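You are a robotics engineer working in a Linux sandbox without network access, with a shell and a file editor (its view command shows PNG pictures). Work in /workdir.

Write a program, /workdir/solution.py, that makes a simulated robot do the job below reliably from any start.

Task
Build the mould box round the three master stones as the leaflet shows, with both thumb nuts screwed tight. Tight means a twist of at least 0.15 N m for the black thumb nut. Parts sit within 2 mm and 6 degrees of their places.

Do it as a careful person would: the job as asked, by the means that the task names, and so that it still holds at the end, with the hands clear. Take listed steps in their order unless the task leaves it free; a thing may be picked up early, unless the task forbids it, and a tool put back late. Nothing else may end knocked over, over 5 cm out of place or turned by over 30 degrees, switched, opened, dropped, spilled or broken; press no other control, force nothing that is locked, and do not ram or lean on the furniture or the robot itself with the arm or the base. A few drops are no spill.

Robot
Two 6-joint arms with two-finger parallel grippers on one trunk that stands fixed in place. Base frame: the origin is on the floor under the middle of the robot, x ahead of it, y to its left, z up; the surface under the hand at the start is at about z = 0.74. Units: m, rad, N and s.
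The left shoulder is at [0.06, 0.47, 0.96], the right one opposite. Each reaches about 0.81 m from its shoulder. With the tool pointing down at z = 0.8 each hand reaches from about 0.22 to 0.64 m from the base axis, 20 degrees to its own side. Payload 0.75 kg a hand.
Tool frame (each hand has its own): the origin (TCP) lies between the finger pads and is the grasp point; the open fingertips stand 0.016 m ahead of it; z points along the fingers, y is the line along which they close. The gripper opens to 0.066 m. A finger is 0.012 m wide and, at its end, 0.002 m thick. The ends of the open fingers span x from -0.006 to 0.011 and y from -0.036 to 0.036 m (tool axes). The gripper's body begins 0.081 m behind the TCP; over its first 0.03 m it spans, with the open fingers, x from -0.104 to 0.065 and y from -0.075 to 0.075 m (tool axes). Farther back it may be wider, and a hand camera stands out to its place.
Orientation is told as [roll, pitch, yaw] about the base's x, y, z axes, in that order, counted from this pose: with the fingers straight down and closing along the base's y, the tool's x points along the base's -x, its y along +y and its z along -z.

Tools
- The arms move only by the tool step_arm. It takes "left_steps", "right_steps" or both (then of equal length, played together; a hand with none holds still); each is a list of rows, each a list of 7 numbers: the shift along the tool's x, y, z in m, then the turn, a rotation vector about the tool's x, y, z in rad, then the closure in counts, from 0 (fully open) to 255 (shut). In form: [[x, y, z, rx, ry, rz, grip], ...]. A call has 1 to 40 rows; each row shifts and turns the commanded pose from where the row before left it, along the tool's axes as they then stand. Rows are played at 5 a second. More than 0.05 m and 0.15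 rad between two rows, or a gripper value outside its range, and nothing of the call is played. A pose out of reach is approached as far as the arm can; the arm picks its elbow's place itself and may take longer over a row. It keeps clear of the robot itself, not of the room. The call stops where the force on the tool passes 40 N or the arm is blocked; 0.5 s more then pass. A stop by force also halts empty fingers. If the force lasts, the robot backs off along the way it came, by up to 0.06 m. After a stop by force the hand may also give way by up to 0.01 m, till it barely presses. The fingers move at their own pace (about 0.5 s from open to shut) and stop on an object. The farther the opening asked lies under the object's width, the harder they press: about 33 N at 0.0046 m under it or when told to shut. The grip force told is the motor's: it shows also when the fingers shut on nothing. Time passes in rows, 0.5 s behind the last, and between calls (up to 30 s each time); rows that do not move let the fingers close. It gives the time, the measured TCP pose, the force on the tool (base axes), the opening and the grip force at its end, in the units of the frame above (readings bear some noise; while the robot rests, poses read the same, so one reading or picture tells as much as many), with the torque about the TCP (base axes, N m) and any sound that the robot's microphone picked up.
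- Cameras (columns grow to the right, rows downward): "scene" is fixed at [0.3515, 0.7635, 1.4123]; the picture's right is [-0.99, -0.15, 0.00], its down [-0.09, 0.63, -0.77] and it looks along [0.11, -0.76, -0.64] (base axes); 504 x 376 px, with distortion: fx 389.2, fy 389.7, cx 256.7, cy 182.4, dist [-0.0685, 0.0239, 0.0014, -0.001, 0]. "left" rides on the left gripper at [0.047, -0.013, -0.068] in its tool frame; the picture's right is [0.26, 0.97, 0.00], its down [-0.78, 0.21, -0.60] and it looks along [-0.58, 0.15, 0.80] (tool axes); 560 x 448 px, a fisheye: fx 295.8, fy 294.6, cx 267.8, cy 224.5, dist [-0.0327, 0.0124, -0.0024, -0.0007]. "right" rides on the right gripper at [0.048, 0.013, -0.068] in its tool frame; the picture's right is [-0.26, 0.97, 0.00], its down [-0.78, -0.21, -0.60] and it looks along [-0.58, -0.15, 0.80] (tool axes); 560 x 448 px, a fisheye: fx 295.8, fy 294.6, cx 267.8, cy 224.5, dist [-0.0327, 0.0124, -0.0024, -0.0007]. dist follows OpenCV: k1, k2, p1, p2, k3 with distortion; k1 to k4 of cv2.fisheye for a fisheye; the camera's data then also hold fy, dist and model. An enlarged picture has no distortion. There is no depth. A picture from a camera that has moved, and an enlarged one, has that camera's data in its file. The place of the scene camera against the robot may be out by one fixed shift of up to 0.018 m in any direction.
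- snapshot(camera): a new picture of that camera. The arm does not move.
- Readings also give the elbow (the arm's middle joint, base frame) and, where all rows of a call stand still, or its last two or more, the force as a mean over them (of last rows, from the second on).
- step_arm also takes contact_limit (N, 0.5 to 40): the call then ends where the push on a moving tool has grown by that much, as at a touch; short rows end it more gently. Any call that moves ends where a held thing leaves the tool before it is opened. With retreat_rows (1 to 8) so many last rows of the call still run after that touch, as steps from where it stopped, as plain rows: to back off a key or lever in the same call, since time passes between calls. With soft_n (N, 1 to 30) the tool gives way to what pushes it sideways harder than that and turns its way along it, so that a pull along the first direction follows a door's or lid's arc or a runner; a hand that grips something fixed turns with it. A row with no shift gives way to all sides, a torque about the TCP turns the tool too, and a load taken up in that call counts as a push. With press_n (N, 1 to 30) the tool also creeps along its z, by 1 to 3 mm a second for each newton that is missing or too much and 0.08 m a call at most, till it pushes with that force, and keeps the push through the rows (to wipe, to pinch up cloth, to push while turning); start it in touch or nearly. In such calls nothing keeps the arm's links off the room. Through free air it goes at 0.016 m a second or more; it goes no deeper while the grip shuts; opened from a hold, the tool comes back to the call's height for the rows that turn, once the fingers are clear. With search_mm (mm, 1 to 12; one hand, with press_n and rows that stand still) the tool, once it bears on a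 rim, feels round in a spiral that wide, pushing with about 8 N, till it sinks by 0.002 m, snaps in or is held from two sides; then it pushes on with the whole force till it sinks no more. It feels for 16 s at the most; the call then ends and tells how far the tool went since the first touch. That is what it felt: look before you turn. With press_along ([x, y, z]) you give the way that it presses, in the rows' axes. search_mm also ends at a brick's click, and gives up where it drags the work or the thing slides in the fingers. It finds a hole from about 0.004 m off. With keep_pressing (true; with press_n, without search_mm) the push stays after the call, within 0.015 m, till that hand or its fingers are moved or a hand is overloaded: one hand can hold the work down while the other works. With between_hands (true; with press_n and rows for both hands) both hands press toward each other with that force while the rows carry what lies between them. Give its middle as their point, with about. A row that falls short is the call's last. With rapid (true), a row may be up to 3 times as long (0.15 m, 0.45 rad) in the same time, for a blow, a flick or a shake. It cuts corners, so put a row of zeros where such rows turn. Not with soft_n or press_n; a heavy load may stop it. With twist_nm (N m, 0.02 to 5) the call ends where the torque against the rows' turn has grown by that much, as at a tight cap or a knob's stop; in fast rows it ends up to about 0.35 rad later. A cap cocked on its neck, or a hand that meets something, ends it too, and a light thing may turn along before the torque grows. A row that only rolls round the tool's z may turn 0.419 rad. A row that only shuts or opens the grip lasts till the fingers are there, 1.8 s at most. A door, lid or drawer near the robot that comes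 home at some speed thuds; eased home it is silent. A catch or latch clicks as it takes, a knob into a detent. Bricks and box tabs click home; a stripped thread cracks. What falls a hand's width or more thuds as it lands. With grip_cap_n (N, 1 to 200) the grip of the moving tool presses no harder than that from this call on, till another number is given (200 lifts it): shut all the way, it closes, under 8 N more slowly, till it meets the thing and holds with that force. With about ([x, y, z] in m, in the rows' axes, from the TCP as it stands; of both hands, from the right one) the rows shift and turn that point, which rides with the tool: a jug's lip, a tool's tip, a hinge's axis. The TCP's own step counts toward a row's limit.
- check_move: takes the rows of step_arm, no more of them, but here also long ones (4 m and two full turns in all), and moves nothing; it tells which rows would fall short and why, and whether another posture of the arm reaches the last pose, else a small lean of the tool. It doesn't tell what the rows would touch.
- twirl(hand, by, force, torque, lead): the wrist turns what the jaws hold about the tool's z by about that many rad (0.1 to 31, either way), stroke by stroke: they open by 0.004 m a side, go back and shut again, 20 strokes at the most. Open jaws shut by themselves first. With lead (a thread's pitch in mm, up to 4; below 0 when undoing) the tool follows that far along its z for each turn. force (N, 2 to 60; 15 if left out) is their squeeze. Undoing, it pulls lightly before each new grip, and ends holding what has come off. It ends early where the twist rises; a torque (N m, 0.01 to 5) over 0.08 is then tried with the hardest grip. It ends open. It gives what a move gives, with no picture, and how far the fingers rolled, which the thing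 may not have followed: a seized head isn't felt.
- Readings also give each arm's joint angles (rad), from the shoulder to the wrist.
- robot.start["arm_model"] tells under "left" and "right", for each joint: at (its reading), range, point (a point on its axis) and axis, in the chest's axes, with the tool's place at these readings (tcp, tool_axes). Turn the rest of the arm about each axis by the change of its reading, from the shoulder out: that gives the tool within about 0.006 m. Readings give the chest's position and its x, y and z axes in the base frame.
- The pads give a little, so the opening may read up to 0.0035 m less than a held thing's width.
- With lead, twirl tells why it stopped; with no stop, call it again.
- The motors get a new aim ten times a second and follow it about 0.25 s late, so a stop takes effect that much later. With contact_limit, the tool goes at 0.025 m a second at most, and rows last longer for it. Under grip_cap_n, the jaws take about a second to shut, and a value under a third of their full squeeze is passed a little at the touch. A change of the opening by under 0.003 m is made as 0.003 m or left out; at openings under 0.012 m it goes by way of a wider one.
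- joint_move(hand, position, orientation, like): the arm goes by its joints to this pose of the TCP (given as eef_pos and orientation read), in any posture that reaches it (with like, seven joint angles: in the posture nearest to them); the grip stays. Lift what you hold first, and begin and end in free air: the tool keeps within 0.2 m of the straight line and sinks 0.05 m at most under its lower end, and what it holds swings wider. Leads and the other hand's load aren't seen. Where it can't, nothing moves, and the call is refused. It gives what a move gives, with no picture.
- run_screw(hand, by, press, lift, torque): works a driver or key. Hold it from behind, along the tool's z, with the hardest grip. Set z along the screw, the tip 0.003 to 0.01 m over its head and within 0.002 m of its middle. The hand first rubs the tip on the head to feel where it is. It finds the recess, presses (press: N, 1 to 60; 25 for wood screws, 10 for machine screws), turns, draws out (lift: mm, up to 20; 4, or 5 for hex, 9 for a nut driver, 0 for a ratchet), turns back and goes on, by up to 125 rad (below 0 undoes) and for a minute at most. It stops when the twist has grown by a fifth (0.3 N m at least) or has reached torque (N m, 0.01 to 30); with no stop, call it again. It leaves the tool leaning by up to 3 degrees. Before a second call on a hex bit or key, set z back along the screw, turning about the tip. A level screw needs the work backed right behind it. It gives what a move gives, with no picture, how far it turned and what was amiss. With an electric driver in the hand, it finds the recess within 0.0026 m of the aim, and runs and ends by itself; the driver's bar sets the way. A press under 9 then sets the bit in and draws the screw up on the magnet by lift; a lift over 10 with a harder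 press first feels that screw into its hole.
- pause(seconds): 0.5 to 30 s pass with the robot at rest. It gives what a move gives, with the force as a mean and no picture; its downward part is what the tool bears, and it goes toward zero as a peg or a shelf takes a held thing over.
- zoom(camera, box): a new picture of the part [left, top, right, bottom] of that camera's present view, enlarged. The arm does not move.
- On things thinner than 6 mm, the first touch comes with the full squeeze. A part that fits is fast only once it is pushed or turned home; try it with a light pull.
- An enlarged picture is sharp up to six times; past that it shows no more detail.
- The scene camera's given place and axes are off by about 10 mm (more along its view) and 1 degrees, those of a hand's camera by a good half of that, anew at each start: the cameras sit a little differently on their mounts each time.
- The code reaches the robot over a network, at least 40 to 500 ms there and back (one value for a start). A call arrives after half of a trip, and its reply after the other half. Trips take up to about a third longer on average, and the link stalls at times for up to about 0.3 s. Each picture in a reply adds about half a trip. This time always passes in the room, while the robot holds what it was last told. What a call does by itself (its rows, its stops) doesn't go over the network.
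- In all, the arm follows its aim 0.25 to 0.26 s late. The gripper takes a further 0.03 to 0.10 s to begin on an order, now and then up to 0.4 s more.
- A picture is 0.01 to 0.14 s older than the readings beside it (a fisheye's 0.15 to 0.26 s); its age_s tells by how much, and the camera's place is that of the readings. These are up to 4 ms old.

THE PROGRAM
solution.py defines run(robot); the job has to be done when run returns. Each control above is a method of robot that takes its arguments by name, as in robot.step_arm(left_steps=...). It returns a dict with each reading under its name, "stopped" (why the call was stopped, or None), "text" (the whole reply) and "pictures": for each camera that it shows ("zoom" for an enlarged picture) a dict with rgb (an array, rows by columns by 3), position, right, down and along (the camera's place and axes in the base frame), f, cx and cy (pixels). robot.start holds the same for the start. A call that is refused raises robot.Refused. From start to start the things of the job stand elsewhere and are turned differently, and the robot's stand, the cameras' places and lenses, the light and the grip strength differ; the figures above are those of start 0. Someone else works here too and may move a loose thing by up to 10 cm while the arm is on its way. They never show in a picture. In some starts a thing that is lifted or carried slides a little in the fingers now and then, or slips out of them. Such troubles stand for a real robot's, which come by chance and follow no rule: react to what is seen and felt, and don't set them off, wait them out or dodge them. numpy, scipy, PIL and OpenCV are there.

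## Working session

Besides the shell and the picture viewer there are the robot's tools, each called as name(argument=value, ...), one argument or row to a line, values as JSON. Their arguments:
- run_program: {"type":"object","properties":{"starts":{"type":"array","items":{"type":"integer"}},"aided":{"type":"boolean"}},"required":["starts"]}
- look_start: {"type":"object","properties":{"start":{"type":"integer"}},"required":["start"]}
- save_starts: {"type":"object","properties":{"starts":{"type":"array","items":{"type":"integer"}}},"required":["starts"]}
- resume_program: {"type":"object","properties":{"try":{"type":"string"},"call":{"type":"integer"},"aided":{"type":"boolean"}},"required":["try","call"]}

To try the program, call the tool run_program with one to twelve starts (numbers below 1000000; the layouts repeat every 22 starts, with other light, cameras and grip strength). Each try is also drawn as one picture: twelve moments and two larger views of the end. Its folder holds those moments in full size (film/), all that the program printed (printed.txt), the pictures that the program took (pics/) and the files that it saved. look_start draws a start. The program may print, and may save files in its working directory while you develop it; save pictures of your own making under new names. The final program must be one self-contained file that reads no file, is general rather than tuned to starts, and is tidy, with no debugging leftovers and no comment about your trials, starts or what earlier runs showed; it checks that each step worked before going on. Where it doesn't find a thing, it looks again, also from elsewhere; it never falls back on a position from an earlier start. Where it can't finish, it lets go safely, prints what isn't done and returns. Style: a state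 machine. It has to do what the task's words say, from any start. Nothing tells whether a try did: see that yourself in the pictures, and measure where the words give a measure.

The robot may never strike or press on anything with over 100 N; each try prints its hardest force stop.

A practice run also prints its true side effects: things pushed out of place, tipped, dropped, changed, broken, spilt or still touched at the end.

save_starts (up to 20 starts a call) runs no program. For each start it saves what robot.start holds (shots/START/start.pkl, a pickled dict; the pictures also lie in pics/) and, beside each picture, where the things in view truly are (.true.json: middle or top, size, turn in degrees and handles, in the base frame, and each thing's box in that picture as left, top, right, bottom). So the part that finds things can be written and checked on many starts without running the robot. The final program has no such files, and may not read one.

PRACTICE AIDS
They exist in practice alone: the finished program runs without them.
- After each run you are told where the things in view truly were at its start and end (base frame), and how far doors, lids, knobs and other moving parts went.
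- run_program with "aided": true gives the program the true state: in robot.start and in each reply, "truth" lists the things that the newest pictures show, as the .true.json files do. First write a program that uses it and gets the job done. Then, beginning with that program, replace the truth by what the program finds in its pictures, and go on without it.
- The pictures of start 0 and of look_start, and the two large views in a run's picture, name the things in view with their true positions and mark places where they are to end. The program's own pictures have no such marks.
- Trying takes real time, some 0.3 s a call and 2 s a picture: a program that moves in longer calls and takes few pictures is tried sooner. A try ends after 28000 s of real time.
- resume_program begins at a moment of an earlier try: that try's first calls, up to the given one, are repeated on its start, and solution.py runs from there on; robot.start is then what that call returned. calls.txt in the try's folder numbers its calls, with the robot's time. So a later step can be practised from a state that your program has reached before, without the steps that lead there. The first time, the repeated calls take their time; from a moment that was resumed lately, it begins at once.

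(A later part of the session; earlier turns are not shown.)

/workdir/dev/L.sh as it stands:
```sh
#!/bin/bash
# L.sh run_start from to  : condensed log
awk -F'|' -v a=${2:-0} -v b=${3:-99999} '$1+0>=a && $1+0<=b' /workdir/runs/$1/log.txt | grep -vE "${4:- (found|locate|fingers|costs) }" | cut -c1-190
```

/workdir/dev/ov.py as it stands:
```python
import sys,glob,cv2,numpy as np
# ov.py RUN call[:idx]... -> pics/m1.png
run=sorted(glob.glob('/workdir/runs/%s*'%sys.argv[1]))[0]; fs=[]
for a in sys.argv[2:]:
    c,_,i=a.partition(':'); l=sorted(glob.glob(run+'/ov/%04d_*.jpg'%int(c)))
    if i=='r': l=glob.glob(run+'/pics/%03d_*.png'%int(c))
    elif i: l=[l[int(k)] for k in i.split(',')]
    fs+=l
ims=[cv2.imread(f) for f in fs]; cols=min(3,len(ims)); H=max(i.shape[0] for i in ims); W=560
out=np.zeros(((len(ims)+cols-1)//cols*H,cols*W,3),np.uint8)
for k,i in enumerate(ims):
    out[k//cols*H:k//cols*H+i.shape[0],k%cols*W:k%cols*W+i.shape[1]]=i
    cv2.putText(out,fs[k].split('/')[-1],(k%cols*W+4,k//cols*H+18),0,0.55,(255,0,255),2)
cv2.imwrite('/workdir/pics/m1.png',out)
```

```bash
cd /workdir; for s in 1 5 7 10 12 14 16 17 18 19; do echo "$s: $(awk '/stroke/{printf "\n   %s %s %s: ",$3,$7,$NF} /twists/{match($0,/\[.*\]/); t=substr($0,RSTART+1,RLENGTH-2); n=split(t,a," "); if(n>1) printf "[%d %d %d] ",a[1],a[2],a[3]; else printf "."} /STOPPED/&&st{printf "STOP "} /stroke/{st=1}' runs/027_start$s/log.txt)"; done; dev/L.sh 027_start5 935 994 ' (locate|fingers|costs|settle|==) ' | cut -c1-170
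```

```text
1: 
   left tilt180/0 180.00: ..............[22 26 32] .[24 20 21] [24 25 14] [25 29 18] 
   right tilt180/0 180.00: .............[38 46 52] .STOP 
   right tilt180/0 180.00: .[21 26 25] [31 22 23] 
5: 
   right tilt170/130 180.00: ..............[20 20 18] [20 13 22] [23 14 15] [19 20 21] [22 12 13] [21 19 18] [21 24 24] 
   right tilt180/0 180.00: [32 32 36] [29 37 24] 
   left tilt180/0 180.00: .............[29 27 30] .
7: 
   left tilt180/0 180.00: .............[18 17 20] [24 21 16] [19 23 15] [27 22 16] [23 15 14] [21 19 20] [30 20 26] [34 20 18] 
   right tilt180/0 180.00: .............[38 40 33] [44 43 35] 
10: 
   right tilt180/0 180.00: .............[40 63 51] [34 62 57] 
   left tilt160/30 150.00: ..............[17 4 17] [20 24 18] [29 21 26] [30 31 18] 
12: 
   left tilt160/20 140.00: .................[24 34 26] .........
   left tilt160/20 140.00: .....[20 15 14] ..[20 19 12] .[17 23 14] [19 18 7] [22 19 18] [20 18 14] .[19 19 17] [22 17 22] .STOP 
   left tilt150/20 130.00: [26 24 12] [21 27 16] 
   right tilt180/0 180.00: ............[30 51 39] [38 49 35] 
14: 
   right tilt180/0 180.00: .............[31 41 55] [34 35 57] 
   left tilt160/20 140.00: ..................[25 16 8] .STOP 
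   left tilt160/20 130.00: ..[21 21 11] [21 18 11] [21 24 15] [24 16 16] [23 25 15] [22 20 25] 
16: 
   right tilt180/0 180.00: ............[24 31 20] [45 31 34] 
   right tilt150/80 60.00: ......................................[18 11 2] .[22 14 10] [23 15 11] [19 19 13] [18 15 13] [18 27 20] [27 23 17] 
17: 
   right tilt160/110 140.00: ..................[22 20 30] ....[17 14 20] [18 21 13] [20 20 11] [20 22 5] 
   right tilt160/110 140.00: [30 16 18] [22 23 4] [32 13 20] [19 26 10] 
   left tilt170/50 160.00: ..............[21 28 25] [35 34 36] 
18: 
   right tilt180/0 180.00: .............[41 41 36] [46 43 34] 
   left tilt142/-10 70.00: .......................................[21 6 14] [20 15 10] [18 15 11] .[19 17 21] [23 17 16] [22 23 21] [24 22 22] [22 25 25] [27 24 30] 
19: 
   right tilt170/130 180.00: .............[36 27 28] [29 31 25] 
   left tilt170/50 170.00: .............[29 25 26] [18 26 24] 
936|1699    TRUE [0.6 134.4 53.0] est-true [-2.8 0.8 7.2] foot/top [45.0 61.0] tilt 0 base [511.0 4.0] -94.00 est [512.2 10.2] -3.68
938|1702 close in [3.7 -1.5 4.9 -0.3 -0.6 0.0]
940|1704 twists [9.2]
944|1718    TRUE [0.3 134.5 53.0] est-true [-4.1 1.4 7.2] foot/top [45.0 61.0] tilt 0 base [513.0 2.0] -95.00 est [513.9 8.6] -4.43
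946|1722 close in [3.9 -2.7 4.9 -0.6 -0.9 0.2]
950|1725 twists [29.1 27.8 30.9]
952|1727    TRUE [1.0 133.8 53.0] est-true [-7.3 2.6 7.2] foot/top [45.0 61.0] tilt 0 base [516.0 0.0] -96.00 est [517.1 6.4] -5.60
954|1730 close in [4.3 -2.7 3.8 -0.5 -0.8 -0.2]
956|1732 twists [10.3]
960|1746    TRUE [-1.3 133.8 53.0] est-true [1.1 0.7 7.2] foot/top [45.0 61.0] tilt 0 base [515.0 -8.0] -97.00 est [517.1 6.4] -5.60
962|1749 close in [3.4 -3.1 8.0 -0.7 -0.8 -0.2]
967|1754 sight thumb nut [0.0 0.0 0.0 0.0 0.0 0.0] 0.00
967|1754    TRUE [0.1 133.7 53.0] est-true [-0.3 0.9 7.2] foot/top [45.0 61.0] tilt 0 base [522.0 -14.0] -99.00 est [517.1 6.4] -5.60
967|1754 NUT 14 0 False [-0.2 0.1 1.2 0.2 0.3 -30.0]
979|1776 found thumb nut <586.4 93.5 771.2 tilt0/152 yaw-0> 0.69
979|1776 found thumb nut <590.5 143.7 771.1 tilt0/-151 yaw0> 0.31
979|1776 NO WAY <586.4 93.5 771.2 tilt0/152 yaw-0>
982|1782 found thumb nut <586.8 92.3 771.8 tilt0/-75 yaw0> 0.71
982|1782 NO WAY <586.8 92.3 771.8 tilt0/-75 yaw0>
991|1797 found thumb nut <591.3 155.8 769.8 tilt0/-142 yaw0> 0.46
991|1797 leg left thumb nut <591.3 155.8 769.8 tilt0/-142 yaw-40> to left thumb nut <-1.1 0.0 13.4 tilt160/0 yaw180> 4.58
```

```bash
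cd /workdir; dev/L.sh 027_start5 841 962 ' (fingers|costs|settle|==) ' | sed 's/foot.top.*base/base/' | grep -v "TRUE" | cut -c1-110 | awk '{printf "%s%s", $0, (/twists/?"\n":" ")}' | sed 's/[0-9]*|[0-9]* //2g' | cut -c1-200; python dev/ov.py 027_start5 858 904 936 944 952 960
```

```text
841|1461 sight thumb nut [-0.8 -0.4 0.3 0.1 -0.5 -0.0] 0.62 NUT 0 2 True [-0.7 -0.9 -5.2 0.4 -0.4 39.8] stroke left <1.8 3.1 10.0 tilt180/0 yaw-120> 180.00 locate fit(n532 s0.62 [-0.9 0.8 -0.7 -0.0 -0
852|1489 locate fit(n816 s0.52 [0.6 0.2 -1.1 -0.4 0.0 -0.2]) [509.6 11.1 -43.7] locate fit(n563 s0.54 [-0.3 0.1 -0.2 0.1 0.2 -0.1]) [509.3 11.2 -44.3] close in [0.9 -0.4 0.7 -0.0 -0.3 0.0] twists [10.
861|1508 locate fit(n813 s0.54 [0.0 0.3 -1.2 -0.3 0.1 0.0]) [509.4 11.2 -44.0] locate fit(n583 s0.55 [-0.2 -0.3 -0.1 0.1 0.2 -0.0]) [509.1 11.2 -44.5] close in [0.2 0.4 1.0 0.2 0.2 -0.1] twists [5.1]
870|1533 locate fit(n589 s0.53 [0.6 -0.1 -0.4 0.1 0.2 -0.1]) [509.2 11.2 -45.7] close in [0.1 -0.2 0.9 0.1 0.1 -0.0] twists [7.9]
877|1551 locate fit(n566 s0.56 [0.6 -0.1 -0.4 0.1 0.2 -0.1]) [509.3 11.2 -47.1] close in [0.1 1.6 -0.3 0.1 0.1 -0.1] twists [7.0]
885|1570 locate fit(n585 s0.54 [0.2 -0.0 -0.2 0.0 0.1 -0.1]) [509.3 11.2 -48.0] close in [-0.3 0.1 0.6 0.2 0.1 0.0] twists [6.0]
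892|1588 locate fit(n560 s0.56 [0.6 0.1 -0.7 0.0 -0.0 -0.0]) [509.6 11.2 -48.7] close in [-0.0 0.5 0.3 0.1 0.0 -0.0] twists [10.9]
899|1606 locate fit(n581 s0.57 [-0.1 0.0 1.1 0.1 0.0 -0.1]) [509.5 11.3 -50.6] close in [0.1 -0.7 0.2 -0.0 -0.0 0.0] twists [7.0]
906|1624 locate fit(n590 s0.54 [0.8 -0.6 -0.3 0.0 0.0 -0.1]) [509.9 11.0 -52.1] close in [0.3 0.2 -0.3 -0.0 0.3 0.3] twists [1.9]
913|1642 locate fit(n586 s0.55 [0.8 -0.7 -0.2 -0.1 0.0 -0.1]) [510.2 10.5 -53.7] close in [0.6 0.0 1.0 0.1 -0.1 0.0] twists [7.9]
920|1660 locate fit(n562 s0.55 [0.6 0.0 -0.3 -0.0 0.0 -0.2]) [510.5 10.4 -55.8] close in [0.6 -1.0 1.1 -0.2 -0.2 0.0] twists [4.1]
928|1680 locate fit(n579 s0.55 [1.2 0.4 -0.4 0.1 0.0 -0.1]) [511.1 10.8 -57.6] close in [0.8 -1.3 2.1 -0.3 -0.1 -0.0] twists [4.1]
936|1699 locate fit(n592 s0.58 [2.1 -1.1 -0.4 -0.0 -0.1 -0.5]) [512.2 10.2 -64.3] close in [3.7 -1.5 4.9 -0.3 -0.6 0.0] twists [9.2]
944|1718 locate fit(n578 s0.63 [3.9 -2.5 -0.2 0.0 -0.1 -1.0]) [513.9 8.6 -77.3] close in [3.9 -2.7 4.9 -0.6 -0.9 0.2] twists [29.1 27.8 30.9]
952|1727 locate fit(n591 s0.63 [5.8 -2.6 -0.1 -0.0 0.1 -1.3]) [517.1 6.4 -97.8] close in [4.3 -2.7 3.8 -0.5 -0.8 -0.2] twists [10.3]
960|1746 locate fit(n538 s0.22 [2.1 2.3 -0.3 0.0 -0.0 -0.4] REJECTED) [517.1 6.4 -97.8] close in [3.4 -3.1 8.0 -0.7 -0.8 -0.2] 
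```

View /workdir/pics/m1.png

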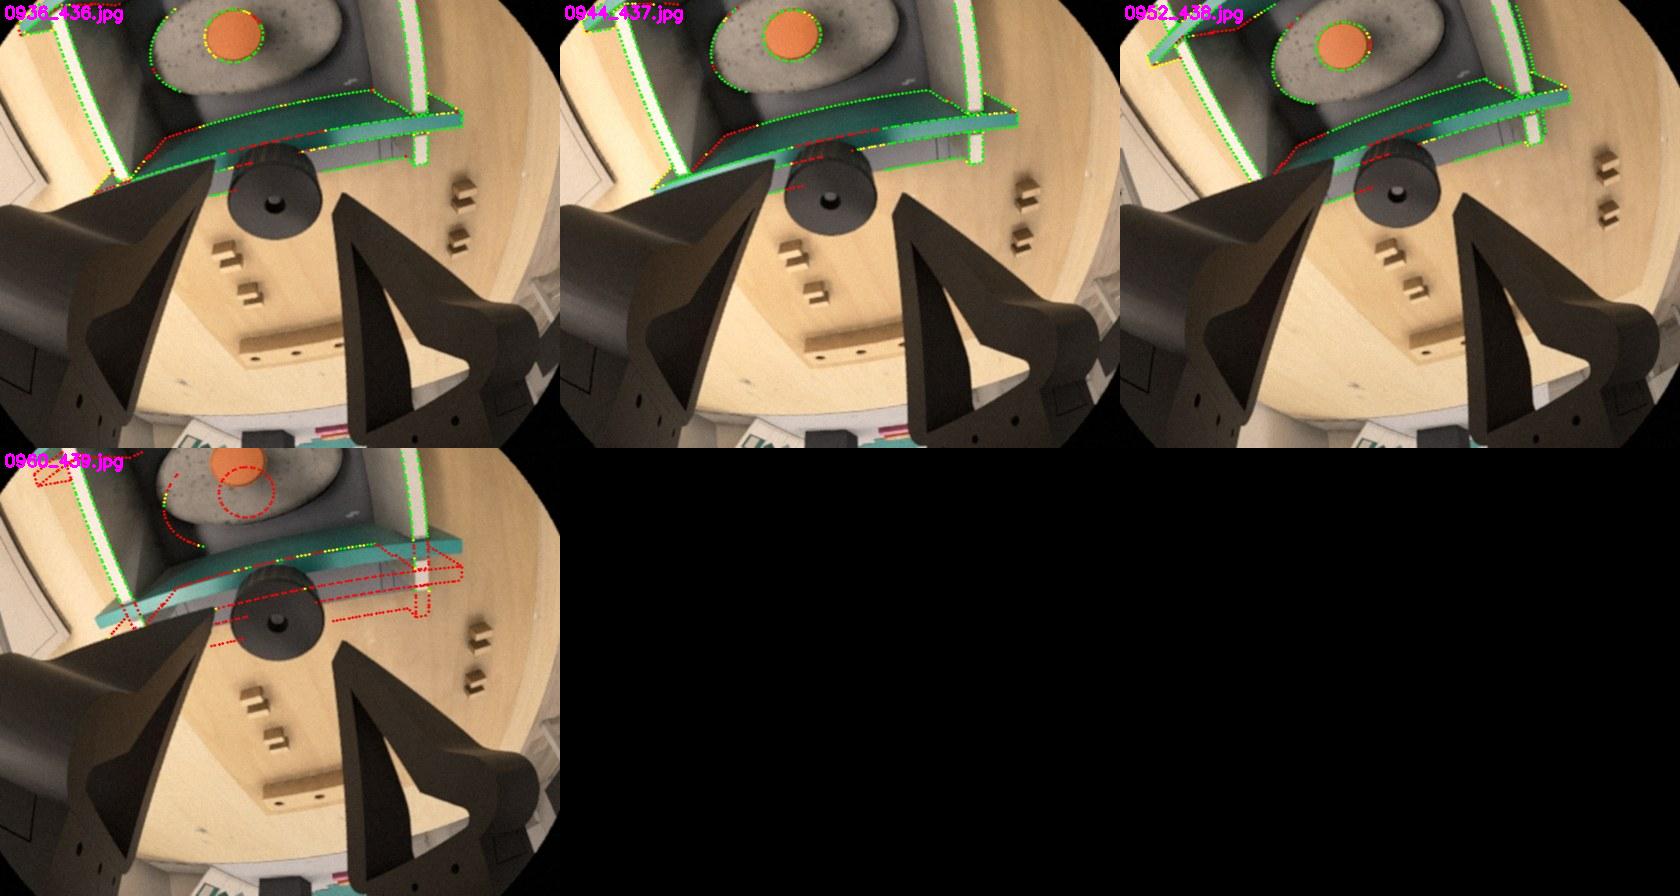

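```bash
cd /workdir; wc -l src/*; ls runs | tail -20; cat src/n_job.py
```

```text
   123 src/a_math.py
   105 src/b_shapes.py
   270 src/c_vision.py
    82 src/d_kin.py
   182 src/e_parts.py
    78 src/f_calib.py
    85 src/g_arm.py
   195 src/h_find.py
   112 src/i_rig.py
    71 src/j_space.py
   212 src/k_bench.py
   230 src/l_plan.py
   235 src/m_skills.py
   337 src/n_job.py
  2317 total
026_start2
026_start3
026_start4
026_start5
026_start6
026_start7
026_start8
026_start9
027_start1
027_start10
027_start11
027_start12
027_start13
027_start14
027_start16
027_start17
027_start18
027_start19
027_start5
027_start7

# ---------------------------------------------------------------- the job

# Where the hands look first: a point in the base's frame on the hand's own side, distance, lean and turn.
SURVEY = (((0, 0.05), 0.24, 20, -20), ((-0.12, 0.08), 0.24, 0, 40), ((-0.09, 0.33), 0.24, 0, -20), ((0.06, 0.37), 0.24, 20, 20))
EASY_REACH, DRAW = 0.545, 30 * MM
FIRM_TWIST, MOST_TURNS = 0.25, 10
MOST_SETBACKS, MOST_TRIES, MOST_SWEEPS, MOST_ROUNDS = 20, 8, 3, 300


class Job:
    """The state machine: each state does one thing, checks it and returns the state that follows."""

    def __init__(self, robot):
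        self.rig = Rig(robot)
        self.bench = Bench(self.rig)
        self.hands = Hands(self.rig, self.bench)
        self.random = np.random.default_rng(0)
        self.leg = self.stroke = None
        self.setbacks, self.sweeps, self.rounds, self.drawn = 0, 0, 0, False

    def run(self, state):
        while state:
            checkpoint(self, state)  #D
            try:
                state = state()
            except (Setback, self.rig.robot.Refused) as setback:
                log("SETBACK", setback)  #D
                print("Setback:", setback)
                self.setbacks += 1
                state = self.recover if self.setbacks < MOST_SETBACKS + 5 else None
        self.report()

    # ------------------------------------------------------------ looking

    def find_base(self):
        """Looks for the base from above with each hand."""
        rig, bench = self.rig, self.bench
        first = bench.board is None
        for y, arm in product((0.12, 0.0, 0.2), rig.arms):
            arm.opening = FULL_OPENING
            self.hands.visit(arm, natural(arm, [0.36, y * arm.sign, 1.0], 0, 30 * DEG * arm.sign))
            view = rig.picture(arm)
            rig.align_fingers(arm, view)
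            view.blind |= dark_areas(view)
            clearness, place = search_base(view)
            log("base", clearness, place)  #D
            if clearness > 0.25:
                rig.calibration.x[:3] = place
                rig.calibration.doubt_base(10 * MM, 3 * DEG)
                if first:
                    bench.lay_out()
                if bench.locate(arm, view, whole_kit=first):
                    return self.survey if first else self.choose
                if first:
                    bench.board = None
        raise Setback("the base is not to be seen")

    def survey(self):
        """Looks the bench over with each hand, which also tells how the arms' readings are off."""
        bench = self.bench
        for arm in self.rig.arms:
            for (x, y), distance, lean, turn in (((0, 0.03), 0.33, 0, 0), *SURVEY):
                view = self.hands.look(arm, apply(bench.base, [x, y * arm.sign, 0]), distance, lean, turn * arm.sign)
                if view and bench.locate(arm, view, whole_kit=True) and distance < 0.3:
                    bench.scan(arm, view, KINDS)
        return self.choose

    def check_base(self):
        """Measures afresh where the base stands, after it may have been moved."""
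        self.rig.calibration.doubt_base(4 * MM, 2 * DEG)
        for arm in sorted(self.rig.arms, key=lambda arm: arm.parked):
            view = self.hands.look(arm, apply(self.bench.base, [0, 0.04 * arm.sign, 0]), 0.26, 10, -20 * arm.sign)
            if view and self.bench.locate(arm, view):
                self.bench.scan(arm, view, KINDS)
                return self.choose
        return self.find_base

    def search(self):
        """Looks at the likeliest place for a missing part."""
        bench = self.bench
        point = bench.next_cell()
        for arm in sorted(self.rig.arms, key=lambda arm: -arm.sign * point[1] - 0.1 * (not arm.parked)):
            view = self.hands.look(arm, point, 0.24, self.random.uniform(0, 25), self.random.uniform(-50, 50))
            if view:
                bench.locate(arm, view)
                bench.scan(arm, view, KINDS)
                break
        return self.choose

    # ------------------------------------------------------------ building

    def choose(self):
        """Picks what to do next for the first step that isn't done."""
        bench, seats = self.bench, self.bench.open_step()
        self.rounds += 1
        if self.setbacks >= MOST_SETBACKS or self.rounds > MOST_ROUNDS or any(part.tries > MOST_TRIES for part in bench.parts):
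            return self.withdraw
        if bench.missing() and bench.unseen.any():
            return self.search
        if not seats:
            return self.choose_nut
        if seats[0].kind is CONE and bench.base[0, 3] > EASY_REACH and not self.drawn:
            return self.draw_base
        self.leg = seats[0].kind in WALLS and clearing_leg(bench) or next_leg(bench, seats, self.random)
        if self.leg and self.leg.cost < NO_WAY:
            return self.approach
        log("NO WAY", self.leg and self.leg.part.T)  #D
        if self.leg:
            bench.lose(self.leg.part, self.leg.part.T[:3, 3])
        bench.unseen[:] = True
        self.sweeps += 1
        return self.search if self.sweeps <= MOST_SWEEPS else self.withdraw

    def draw_base(self):
        """Draws a base that stands at the arms' full stretch a little nearer, by the round stone in its middle."""
        bench, stone = self.bench, self.bench.of_kind(ROUND)[0]
        self.drawn = True
        shift = DRAW * unit(np.mean([arm.link.shoulder for arm in self.rig.arms], 0) * [1, 1, 0] - bench.base[:3, 3] * [1, 1, 0])
        cost = sum(Station(bench, ROUND, T, bench.things([stone])).tables for T in (stone.T, shifted(stone.T, shift)))
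        arm, hold, turn = np.unravel_index((cost + ROUND.hold_costs[:, None]).argmin(), cost.shape)
        arm, tool = self.rig.arms[arm], stone.T @ ROUND.turns[turn] @ ROUND.holds[hold]
        arm.opening, planned = ROUND.opening, stone.T
        self.hands.visit(arm, raised(tool, 0.045))
        self.hands.located_view(arm)
        tool = bench.base @ stone.local @ inv(planned) @ tool
        self.hands.close_in(arm, raised(tool, 0.03), tool)
        self.rig.set_fingers(arm, 0, grip_cap_n=HARD_GRIP)
        self.hands.check_hold(arm, ROUND)
        start = arm.tool
        self.rig.line(arm, shifted(start, -2 * MM * Z), shifted(start, shift - 2 * MM * Z), free=False, pace=3 * MM)
        self.rig.calibration.x[:2] += between(start, arm.tool)[:2]
        self.hands.let_go(arm, ROUND.opening)
        return self.check_base

    def approach(self):
        """Goes over the part and makes sure that it lies as the carry was planned."""
        leg, bench = self.leg, self.bench
        arm, part, kind = leg.arm, leg.part, leg.part.kind
        log("leg", arm.side, kind.name, leg.start, "to", leg.station.seat and leg.station.seat.name, leg.hold, leg.cost)  #D
        arm.opening = kind.opening
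        self.hands.visit(arm, raised(leg.start @ leg.hold, 0.045))
        view = self.hands.located_view(arm)
        if kind not in WALLS and not part.seat:
            bench.scan(arm, view, [each for each in KINDS if each.material == kind.material])
        if part.T is not None and not self.hands.sight(arm, part, view, spread(2, (2, 2, 3))):
            part.tries += 1
            bench.lose(part, part.T[:3, 3])
        if part.T is None or not part.seat and bench.take_as_seated(part):
            return self.choose
        planned, leg.start = leg.start, alike(kind, part.T, leg.start)
        change = between(planned, leg.start)
        return self.choose if norm(change[:3]) > 10 * MM or norm(change[3:]) > 12 * DEG else self.grasp

    def grasp(self):
        """Takes the part and lifts it."""
        leg = self.leg
        arm, part, tool = leg.arm, leg.part, leg.start @ leg.hold
        self.hands.close_in(arm, raised(tool, 0.03), tool)
        self.hands.take_hold(arm, part, leg.start)
        self.hands.lift(arm, 0.05)
        self.hands.gauge(arm, 0)
        return self.carry

    def carry(self):
        """Brings the part over its place, turned so that the arm does best with the hold that it has."""
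        leg, bench = self.leg, self.bench
        arm, kind, station = leg.arm, leg.part.kind, leg.station
        place = bench.seat_pose(station.seat) if station.seat else station.T
        cost = hold_costs(arm, kind, place, inv(arm.grip)[None], bench.things())[0]
        if not np.isfinite(cost.min()):
            cost = hold_costs(arm, kind, place, leg.hold[None], bench.things())[0]
        leg.goal = place @ kind.turns[cost.argmin()]
        height = (station.seat.rims[0] if station.seat else 0) + 0.018
        self.hands.visit(arm, shifted(leg.goal, height * Z) @ inv(arm.grip))
        if station.seat and kind in WALLS:
            self.hands.post_witness(arm, leg.goal)
        return self.insert if station.seat else self.lay_down

    def lay_down(self):
        """Leaves the part on the board, or a wall in its rack, for another hold."""
        arm, part, goal, hands = self.leg.arm, self.leg.part, self.leg.goal, self.hands
        hands.gauge(arm)
        if part.kind in WALLS:
            hands.settle(arm, shifted(goal, (RACK_HEIGHT + 2.5 * MM) * Z), 0.5 * MM)
            hands.feel_in(arm, goal, RACK_HEIGHT, (0, 1.2, 2.2, 3.2))
        self.rig.line(arm, shifted(goal, -1.5 * MM * Z) @ inv(arm.grip), free=False)
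        hands.let_go(arm, part.kind.opening)
        part.sureness = 0.0
        return self.choose

    def insert(self):
        """Works the part into its seat, measuring afresh before each go."""
        leg, bench, hands = self.leg, self.bench, self.hands
        arm, kind, seat = leg.arm, leg.part.kind, leg.station.seat
        for attempt in range(8):
            self.rig.calibration.doubt_base(1 * MM, 0.3 * DEG)
            hands.gauge(arm, 0.035 if attempt < 2 else 0)
            goal = alike(kind, bench.seat_pose(seat), leg.goal)
            aside, low, high = misfit(kind, arm.tool @ arm.grip, goal)
            log("INSERT", attempt, np.array([aside, low, high]) * 1e3, between(goal, arm.tool @ arm.grip) * UNITS)  #D
            if high < min(seat.rims[-1] / 2, 4 * MM) and aside < 6 * MM:
                return self.release
            rim = max((rim for rim in seat.rims if rim < high + 2.5 * MM), default=0)
            if not rim:
                hands.push_home(arm, goal)
            elif kind is LONG:
                hands.heel_in(arm, goal, 1.5 + 0.5 * (attempt % 4))
                hands.push_home(arm, goal)
            elif kind in STONES:
                hands.heel_in(arm, goal, 1.5 * (attempt > 0))
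                if hands.height(arm, goal) < rim - 2.5 * MM or hands.feel_in(arm, goal, rim, (2,)):
                    hands.push_home(arm, goal)
            else:
                hands.settle(arm, shifted(goal, (rim + 2.5 * MM) * Z), 0.5 * MM)
                if low < rim + 8 * MM and hands.feel_in(arm, goal, rim, (0, 1.2, 2.2)) and rim == seat.rims[-1]:
                    hands.push_home(arm, goal)
        raise Setback(f"the {kind.name} doesn't go in")

    def release(self):
        """Lets the part go and looks whether it sits."""
        leg, bench = self.leg, self.bench
        arm, part, seat = leg.arm, leg.part, leg.station.seat
        self.hands.let_go(arm, part.kind.opening)
        self.rig.calibration.doubt_base(0.4 * MM, 0.15 * DEG)
        eye, cov = (self.hands.witness, HELD_WALL / 2) if self.hands.witness else (arm, spread(1.5, (3, 3, 1)))
        part.T = alike(part.kind, bench.seat_pose(seat), part.T)
        view = self.hands.located_view(eye)
        part.T = alike(part.kind, bench.seat_pose(seat), part.T)
        if self.hands.sight(eye, part, view, cov):
            bench.take_as_seated(part)
        else:
            bench.lose(part, part.T[:3, 3])
        return self.choose

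    # ------------------------------------------------------------ screwing the nuts tight

    def choose_nut(self):
        """Takes a hand over the next nut that isn't tight."""
        nut = next((nut for nut in self.bench.of_kind(NUT) if not nut.tight), None)
        if nut is None:
            return self.withdraw
        self.stroke = stroke = best_stroke(self.bench, nut)
        log("stroke", stroke.arm.side, stroke.tools[0], stroke.sweep / DEG)  #D
        stroke.arm.opening = NUT.opening
        self.hands.visit(stroke.arm, raised(self.bench.seat_pose(nut.seat) @ stroke.tools[0], 0.04))
        return self.try_nut

    def try_nut(self):
        """Tries with the hardest grip whether the nut holds firm; twice in a row, and it is tight."""
        stroke, bench, rig = self.stroke, self.bench, self.rig
        arm, nut = stroke.arm, stroke.nut
        rig.calibration.doubt_base(0.7 * MM, 0.2 * DEG)
        self.hands.located_view(arm)
        truth(bench, NUT, nut.T)  #D
        place = bench.seat_pose(nut.seat)
        self.hands.close_in(arm, place @ stroke.tools[0])
        rig.set_fingers(arm, 0, grip_cap_n=HARD_GRIP)
        if not grips(arm, NUT):
            return self.check_nut
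        stroke.firm = stroke.firm + 1 if self.hands.wrench(arm, place[:3, 3]) > FIRM_TWIST else 0
        if not stroke.firm:
            return self.spin_nut
        if stroke.firm < 2:
            rig.set_fingers(arm, NUT.opening)
            return self.try_nut
        return self.check_nut

    def spin_nut(self):
        """Turns the nut on by one stroke, with a grip so light that it slips harmlessly when the nut is down."""
        stroke, rig = self.stroke, self.rig
        arm, tools = stroke.arm, self.bench.seat_pose(stroke.nut.seat) @ stroke.tools
        rig.follow(arm, arm.joints_for(shifted(tools[1:], -MM * Z)), free=False, grip_cap_n=LIGHT_GRIP)
        stroke.count += 1
        if stroke.count * stroke.sweep > MOST_TURNS * 2 * np.pi:
            return self.check_nut
        rig.set_fingers(arm, NUT.opening)
        if stroke.count < 3:
            self.hands.located_view(arm)
        rig.follow(arm, arm.joints_for(tools[-2::-1]))
        return self.try_nut

    def check_nut(self):
        """Lets the nut go and looks whether it has come down its stud."""
        arm, nut, bench = self.stroke.arm, self.stroke.nut, self.bench
        self.hands.let_go(arm, NUT.opening)
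        view = self.hands.located_view(arm)
        place = bench.seat_pose(nut.seat)
        nut.T, nut.tries = shifted(place, -NUT_TRAVEL / 2 * Z), nut.tries + 3
        shown = self.hands.sight(arm, nut, view, spread((1.5, 1.5, 3), 1))
        log("NUT", self.stroke.count, self.stroke.firm, shown, between(place, nut.T) * UNITS)  #D
        nut.local = inv(bench.base) @ nut.T
        nut.tight = self.stroke.firm >= 2 and (nut.T[2, 3] < place[2, 3] - NUT_TRAVEL / 3 or nut.tries > 3)
        if not nut.tight and not shown:
            bench.lose(nut, place[:3, 3])
        return self.choose

    # ------------------------------------------------------------ when things go wrong, and the end

    def recover(self):
        """Gets the hands clear; a part that is still held gets another go, and is then taken back."""
        leg, bench = self.leg, self.bench
        for arm in self.rig.arms:
            if arm.part and not grips(arm, arm.part.kind):
                part, arm.part = arm.part, None
                near = [T for T in (leg.start, leg.goal) if T is not None and norm((T - arm.tool @ arm.grip)[:2, 3]) < 0.015]
                bench.lose(part, arm.tool[:3, 3])
                part.T, part.sureness = near[0] if near and part.kind in WALLS else None, 0.0
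            if arm.part:
                leg.setbacks += 1
                if leg.setbacks < 4:
                    leg.station = leg.source if leg.setbacks > 1 else leg.station
                    self.hands.lift(arm, 0.05)
                    return self.carry
                self.hands.set_down(arm)
            elif not arm.parked and arm.tool[2, 3] < BASE_TOP + 0.12:
                self.hands.let_go(arm, min(max(arm.opening, arm.width + 12 * MM), FULL_OPENING))
        if self.setbacks >= MOST_SETBACKS:
            return self.withdraw
        return self.find_base if bench.board is None else self.check_base

    def withdraw(self):
        """Takes both hands clear."""
        for arm in sorted(self.rig.arms, key=lambda arm: arm.parked):
            self.hands.park(arm)
        return None

    def report(self):
        seats = [seat for step in self.bench.steps for seat in step]
        undone = [f"the {seat.name} is not in place" for seat in seats if not self.bench.occupant(seat)]
        undone += [f"the {nut.seat.name} is not tight" for nut in self.bench.of_kind(NUT) if nut.seat and not nut.tight]
        print("Not done: " + "; ".join(undone) if undone else "The mould box is built and both nuts are tight.")


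def run(robot):
    job = Job(robot)
    job.run(job.find_base)
```

```bash
cd /workdir; cat src/m_skills.py
```

```text
# ---------------------------------------------------------------- the moves that the job is made of

HAND_BOX = (120, 40, 420, 340)
HARD_GRIP, LIGHT_GRIP = 200, 10
KEPT_GRIP, SLID_GRIP = spread(0.4, 0.5), spread((3, 0.6, 3), (1.2, 6, 1.2))
HELD_WALL = spread((4, 0.5, 3), (0.6, 3, 0.2))


def squared(grip):
    """A part's pose in the tool's frame, once the pads have centred it and turned it to face them."""
    axis = np.cross(grip[:3, 1], Y)
    turn = pose(FINGERTIP, rot(unit(axis) * np.arcsin(min(norm(axis), 1)))) @ pose(-FINGERTIP)
    grip = turn @ grip
    return shifted(grip, -grip[1, 3] * Y)


def tipped(kind, goal, end, height, inward, rise, sway=0.0, swing=0.0):
    """A part near its place: one end of its foot is up, inward and aside; the other is `rise` higher and `swing` aside."""
    length, pivot = 2 * kind.half[0], np.array([end * kind.half[0], 0, -kind.half[2]])
    R = about_z(swing * MM / length) @ about_y(end * rise * MM / length)
    return goal @ pose(pivot + np.array([-end * inward, sway, height]) * MM, R) @ pose(-pivot)


def grips(arm, kind):
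    """Whether the fingers stand as far apart as a part of this kind is wide."""
    return -min(5 * MM, 0.6 * kind.width) < arm.width - kind.width < 4 * MM


class Hands:
    """Travelling, looking, taking hold and letting go."""

    def __init__(self, rig, bench):
        self.rig, self.bench = rig, bench
        self.witness = None

    def travel(self, arm, tool):
        """Takes the tool to a pose through free air."""
        self.rig.sync(arm)
        goal = arm.joints_for(tool)
        path = None if np.isnan(goal).any() else free_path(arm, goal, self.bench.things(), self.rig.other(arm))
        if path is None:
            raise Setback(f"the {arm.side} arm finds no free way")
        arm.parked, self.witness = False, None
        self.rig.follow(arm, path)

    def lift(self, arm, height):
        """Raises the hand that far, or as far as the arm reaches."""
        for share in (1, 0.7, 0.4):
            if arm.link.bend(arm.joints_for(raised(arm.tool, share * height))) > 0.2:
                return self.rig.line(arm, raised(arm.tool, share * height))

    def park(self, arm):
        if not arm.parked:
            self.travel(arm, natural(arm, [0.28, 0.42 * arm.sign, 1.0]))
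            arm.parked = True

    def visit(self, arm, tool):
        """Gets the other arm out of the way and travels."""
        self.park(self.rig.other(arm))
        self.travel(arm, tool)

    def look(self, arm, point, distance, lean=0.0, turn=0.0):
        """A picture of a point with the fingers open, or None if the arm can't get a view of it."""
        tool = vantage(arm, point, distance, self.bench.things(), lean * DEG, turn * DEG)
        if tool is None:
            return None
        arm.opening = FULL_OPENING
        self.visit(arm, tool)
        view = self.rig.picture(arm)
        if arm.finger_fits < 2:
            self.rig.align_fingers(arm, view)
        return view

    def post_witness(self, arm, goal):
        """Has the other hand's camera watch a wall from the side, since the hand that holds it sees it edge on."""
        other, T = self.rig.other(arm), arm.tool @ arm.grip
        limbs = np.vstack([limb_balls(arm.link, q, arm.width) for q in (arm.q, arm.joints_for(goal @ inv(arm.grip)))])
        tool = side_view(other, arm.part.kind, nudged(goal, between(goal, T) / 2), self.bench.things(), limbs[~np.isnan(limbs[:, 0])])
        log("witness", tool)  #D
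        if tool is not None:
            other.opening = FULL_OPENING
            self.travel(other, tool)
            self.witness = other

    def located_view(self, arm):
        """A picture by a hand's camera, with the calibration corrected by it."""
        view = self.rig.picture(arm)
        self.bench.locate(arm, view)
        return view

    def close_up(self, arm, view, T, kind):
        """An enlarged picture round a part that shows in a view."""
        pixels = view.project(apply(T, kind.shape.corners))
        half = np.clip(0.7 * np.ptp(pixels, axis=0).max() + 15, 70, 150)
        middle = np.clip((pixels.min(0) + pixels.max(0)) / 2, half, np.array([view.width, view.height]) - half)
        return self.rig.picture(arm, np.r_[middle - half, middle + half])

    def sight(self, arm, part, view, cov):
        """Measures where a part lies that is not held; tells whether it showed."""
        views = [view] if part.kind in WALLS else [view, self.close_up(arm, view, part.T, part.kind)]
        hiders = self.bench.things([part]) + self.bench.hand_things()
        T, score = refine(views, part, hiders, part.T[:3, 3], turned(cov, part.T[:3, :3]))
        log("sight", part.kind.name, between(part.T, T) * UNITS, score)  #D
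        if score > 0.27:
            part.T = T
        truth(self.bench, part.kind, part.T)  #D
        return score > 0.27

    def check_hold(self, arm, kind):
        if not grips(arm, kind):
            raise Setback(f"the {kind.name} is not in the fingers")

    def close_in(self, arm, *tools):
        """Takes the open fingers through poses to where they are to shut."""
        self.rig.line(arm, *tools)
        if norm(between(arm.tool, tools[-1])[:3]) > 1.5 * MM:
            self.rig.line(arm, tools[-1])
        log("close in", between(tools[-1], arm.tool) * UNITS)  #D

    def take_hold(self, arm, part, T):
        """Shuts the fingers on a part at T."""
        self.rig.set_fingers(arm, 0, grip_cap_n=HARD_GRIP)
        log("width", arm.width * 1e3)  #D
        arm.part, arm.grip = part, squared(inv(arm.tool) @ T)
        part.T = part.seat = None
        part.tries += 1
        self.check_hold(arm, part.kind)

    def gauge(self, arm, margin=0.035):
        """Measures where the base is and how the part sits in the fingers: as it did, or slid, if that fits better."""
        self.check_hold(arm, arm.part.kind)
        view = self.located_view(arm)
        if arm.part.kind not in WALLS:
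            views = [view, self.rig.picture(arm, HAND_BOX)]
            kept, slid = self.fit_grip(arm, views, arm.grip, KEPT_GRIP), self.fit_grip(arm, views, squared(arm.grip), SLID_GRIP)
            grip, score = slid if slid[1] > kept[1] + margin else kept
        elif self.witness:
            grip, score = self.fit_grip(arm, [self.located_view(self.witness)], squared(arm.grip), turned(HELD_WALL, arm.grip[:3, :3]))
        else:
            return
        log("gauge", between(arm.grip, grip) * UNITS, score)  #D
        if score > 0.25:
            arm.grip = grip
        truth(self.bench, arm.part.kind, arm.tool @ arm.grip)  #D

    def fit_grip(self, arm, views, grip, cov):
        """The held part's pose in the tool's frame as the views show it, and how well it fits."""
        tool = arm.tool
        hiders = self.bench.things() + [thing for thing in self.bench.hand_things() if thing.shape is not arm.part.shape]
        T, score = refine(views, Thing(arm.part.shape, tool @ grip), hiders, apply(tool, FINGERTIP), turned(cov, tool[:3, :3]))
        return inv(tool) @ T, score

    def settle(self, arm, goal, within):
        """Brings the held part to a pose, in as many short moves as the joints' friction makes necessary."""
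        for _ in range(4):
            self.rig.line(arm, goal @ inv(arm.grip))
            aside, low, high = misfit(arm.part.kind, arm.tool @ arm.grip, goal)
            log("settle", np.array([aside, low, high]) * 1e3)  #D
            if aside < within and low > -1.2 * MM and high < 2.5 * MM:
                break

    def press(self, arm, poses, depth=4 * MM):
        """Takes the held part through poses while the shoulder alone aims that much lower."""
        path = arm.joints_for(np.array(poses) @ inv(arm.grip))
        path[1:, 1] += depth / norm((arm.tool[:3, 3] - arm.link.shoulder)[:2])
        self.rig.follow(arm, path, free=False)

    def height(self, arm, goal):
        """How far the held part's foot is above its place, at its highest."""
        return misfit(arm.part.kind, arm.tool @ arm.grip, goal)[2]

    def heel_in(self, arm, goal, sway):
        """Sets one end of the held part into its hollow, slides it to the hollow's end and lowers the other."""
        kind, held_at = arm.part.kind, inv(arm.grip)
        inward, beyond = (5, 2.5) if kind in WALLS else (3, 1)
        lead = apply(held_at, FINGERTIP if kind in WALLS else arm.nominal_mount[:3, 3])[0]
        end = min((1, -1), key=lambda end: arm.link.strain(arm.joints_for(tipped(kind, goal, end, 5, inward, 7) @ held_at))
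                  - 0.5 * end * np.sign(lead))
        at = partial(tipped, kind, goal, end)
        wag = np.array([0, 0.5, 1, 0.5, 0, -0.5, -1, -0.5, 0] if sway else [0]) * sway
        self.settle(arm, at(7.5, inward, 7), 0.8 * MM)
        self.press(arm, [at(height, inward, 7) for height in (5, 1, 1)], 0)
        log("  dip", np.array(misfit(kind, arm.tool @ arm.grip, goal)) * 1e3)  #D
        if sway:
            self.press(arm, [at(1, inward, 7, aside) for aside in wag], 1 * MM)
            log("  wag", np.array(misfit(kind, arm.tool @ arm.grip, goal)) * 1e3)  #D
        slide = [at(0.5, x, 7) for x in np.linspace(inward, -beyond, 4)[1:]]
        self.press(arm, [*slide, at(0, -beyond, 4.5), *(at(0, -beyond, 3, 0, aside) for aside in wag), goal], 2 * MM)
        log("  heel", np.array(misfit(kind, arm.tool @ arm.grip, goal)) * 1e3)  #D

    def feel_in(self, arm, goal, rim, radii):
        """Presses the held part on a rim, and circles there until it sinks; tells whether it did."""
        T = shifted(goal, (rim - MM) * Z)
        for radius in radii:
            circle = [shifted(T, point) for point in ring(radius * MM, radius * MM, 0, 8)] if radius else []
            self.press(arm, [T, T, *circle, *circle[:1], T])
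            log("  feel", radius, np.array(misfit(arm.part.kind, arm.tool @ arm.grip, goal)) * 1e3)  #D
            if self.height(arm, goal) < rim - 2.5 * MM:
                return True
        return False

    def push_home(self, arm, goal):
        """Takes the held part straight down to its place and presses it there."""
        height = self.height(arm, goal)
        self.press(arm, [shifted(goal, h * Z) for h in np.r_[np.arange(height, 0, -4 * MM), 0, 0]], 3 * MM)
        log("  home", np.array(misfit(arm.part.kind, arm.tool @ arm.grip, goal)) * 1e3)  #D

    def wrench(self, arm, axis):
        """Turns the gripped nut a little farther while it resists, and gives the greatest twist felt."""
        start, twists = arm.tool, []
        for angle in (3.5, 6, 8.5):
            q = arm.joints_for(pose(axis, about_z(-angle * DEG)) @ pose(-axis) @ start)
            self.rig.play(arm, arm.rows(arm.command(q, np.clip((q - arm.q) / 0.002, -1, 1))))
            twists.append(-arm.torque @ arm.tool[:3, 2])
            if max(twists) < 0.17:
                break
        log("twists", np.array(twists) * 100)  #D
        return max(twists)

    def set_down(self, arm):
        """Lowers the held part until it meets something, and lets go of it there."""
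        part, drop = arm.part, apply(arm.tool @ arm.grip, arm.part.shape.corners)[:, 2].min() - TABLE_Z
        with suppress(Stop):
            self.rig.play(arm, arm.rows(shifted(arm.aim, -drop * Z)), contact_limit=12)
        self.let_go(arm, part.kind.opening)
        self.bench.lose(part, part.T[:3, 3])

    def let_go(self, arm, opening):
        """Opens the fingers and lifts them clear."""
        self.rig.set_fingers(arm, opening)
        part, arm.part = arm.part, None
        if part:
            part.T = arm.tool @ arm.grip
        self.lift(arm, 0.045)
```

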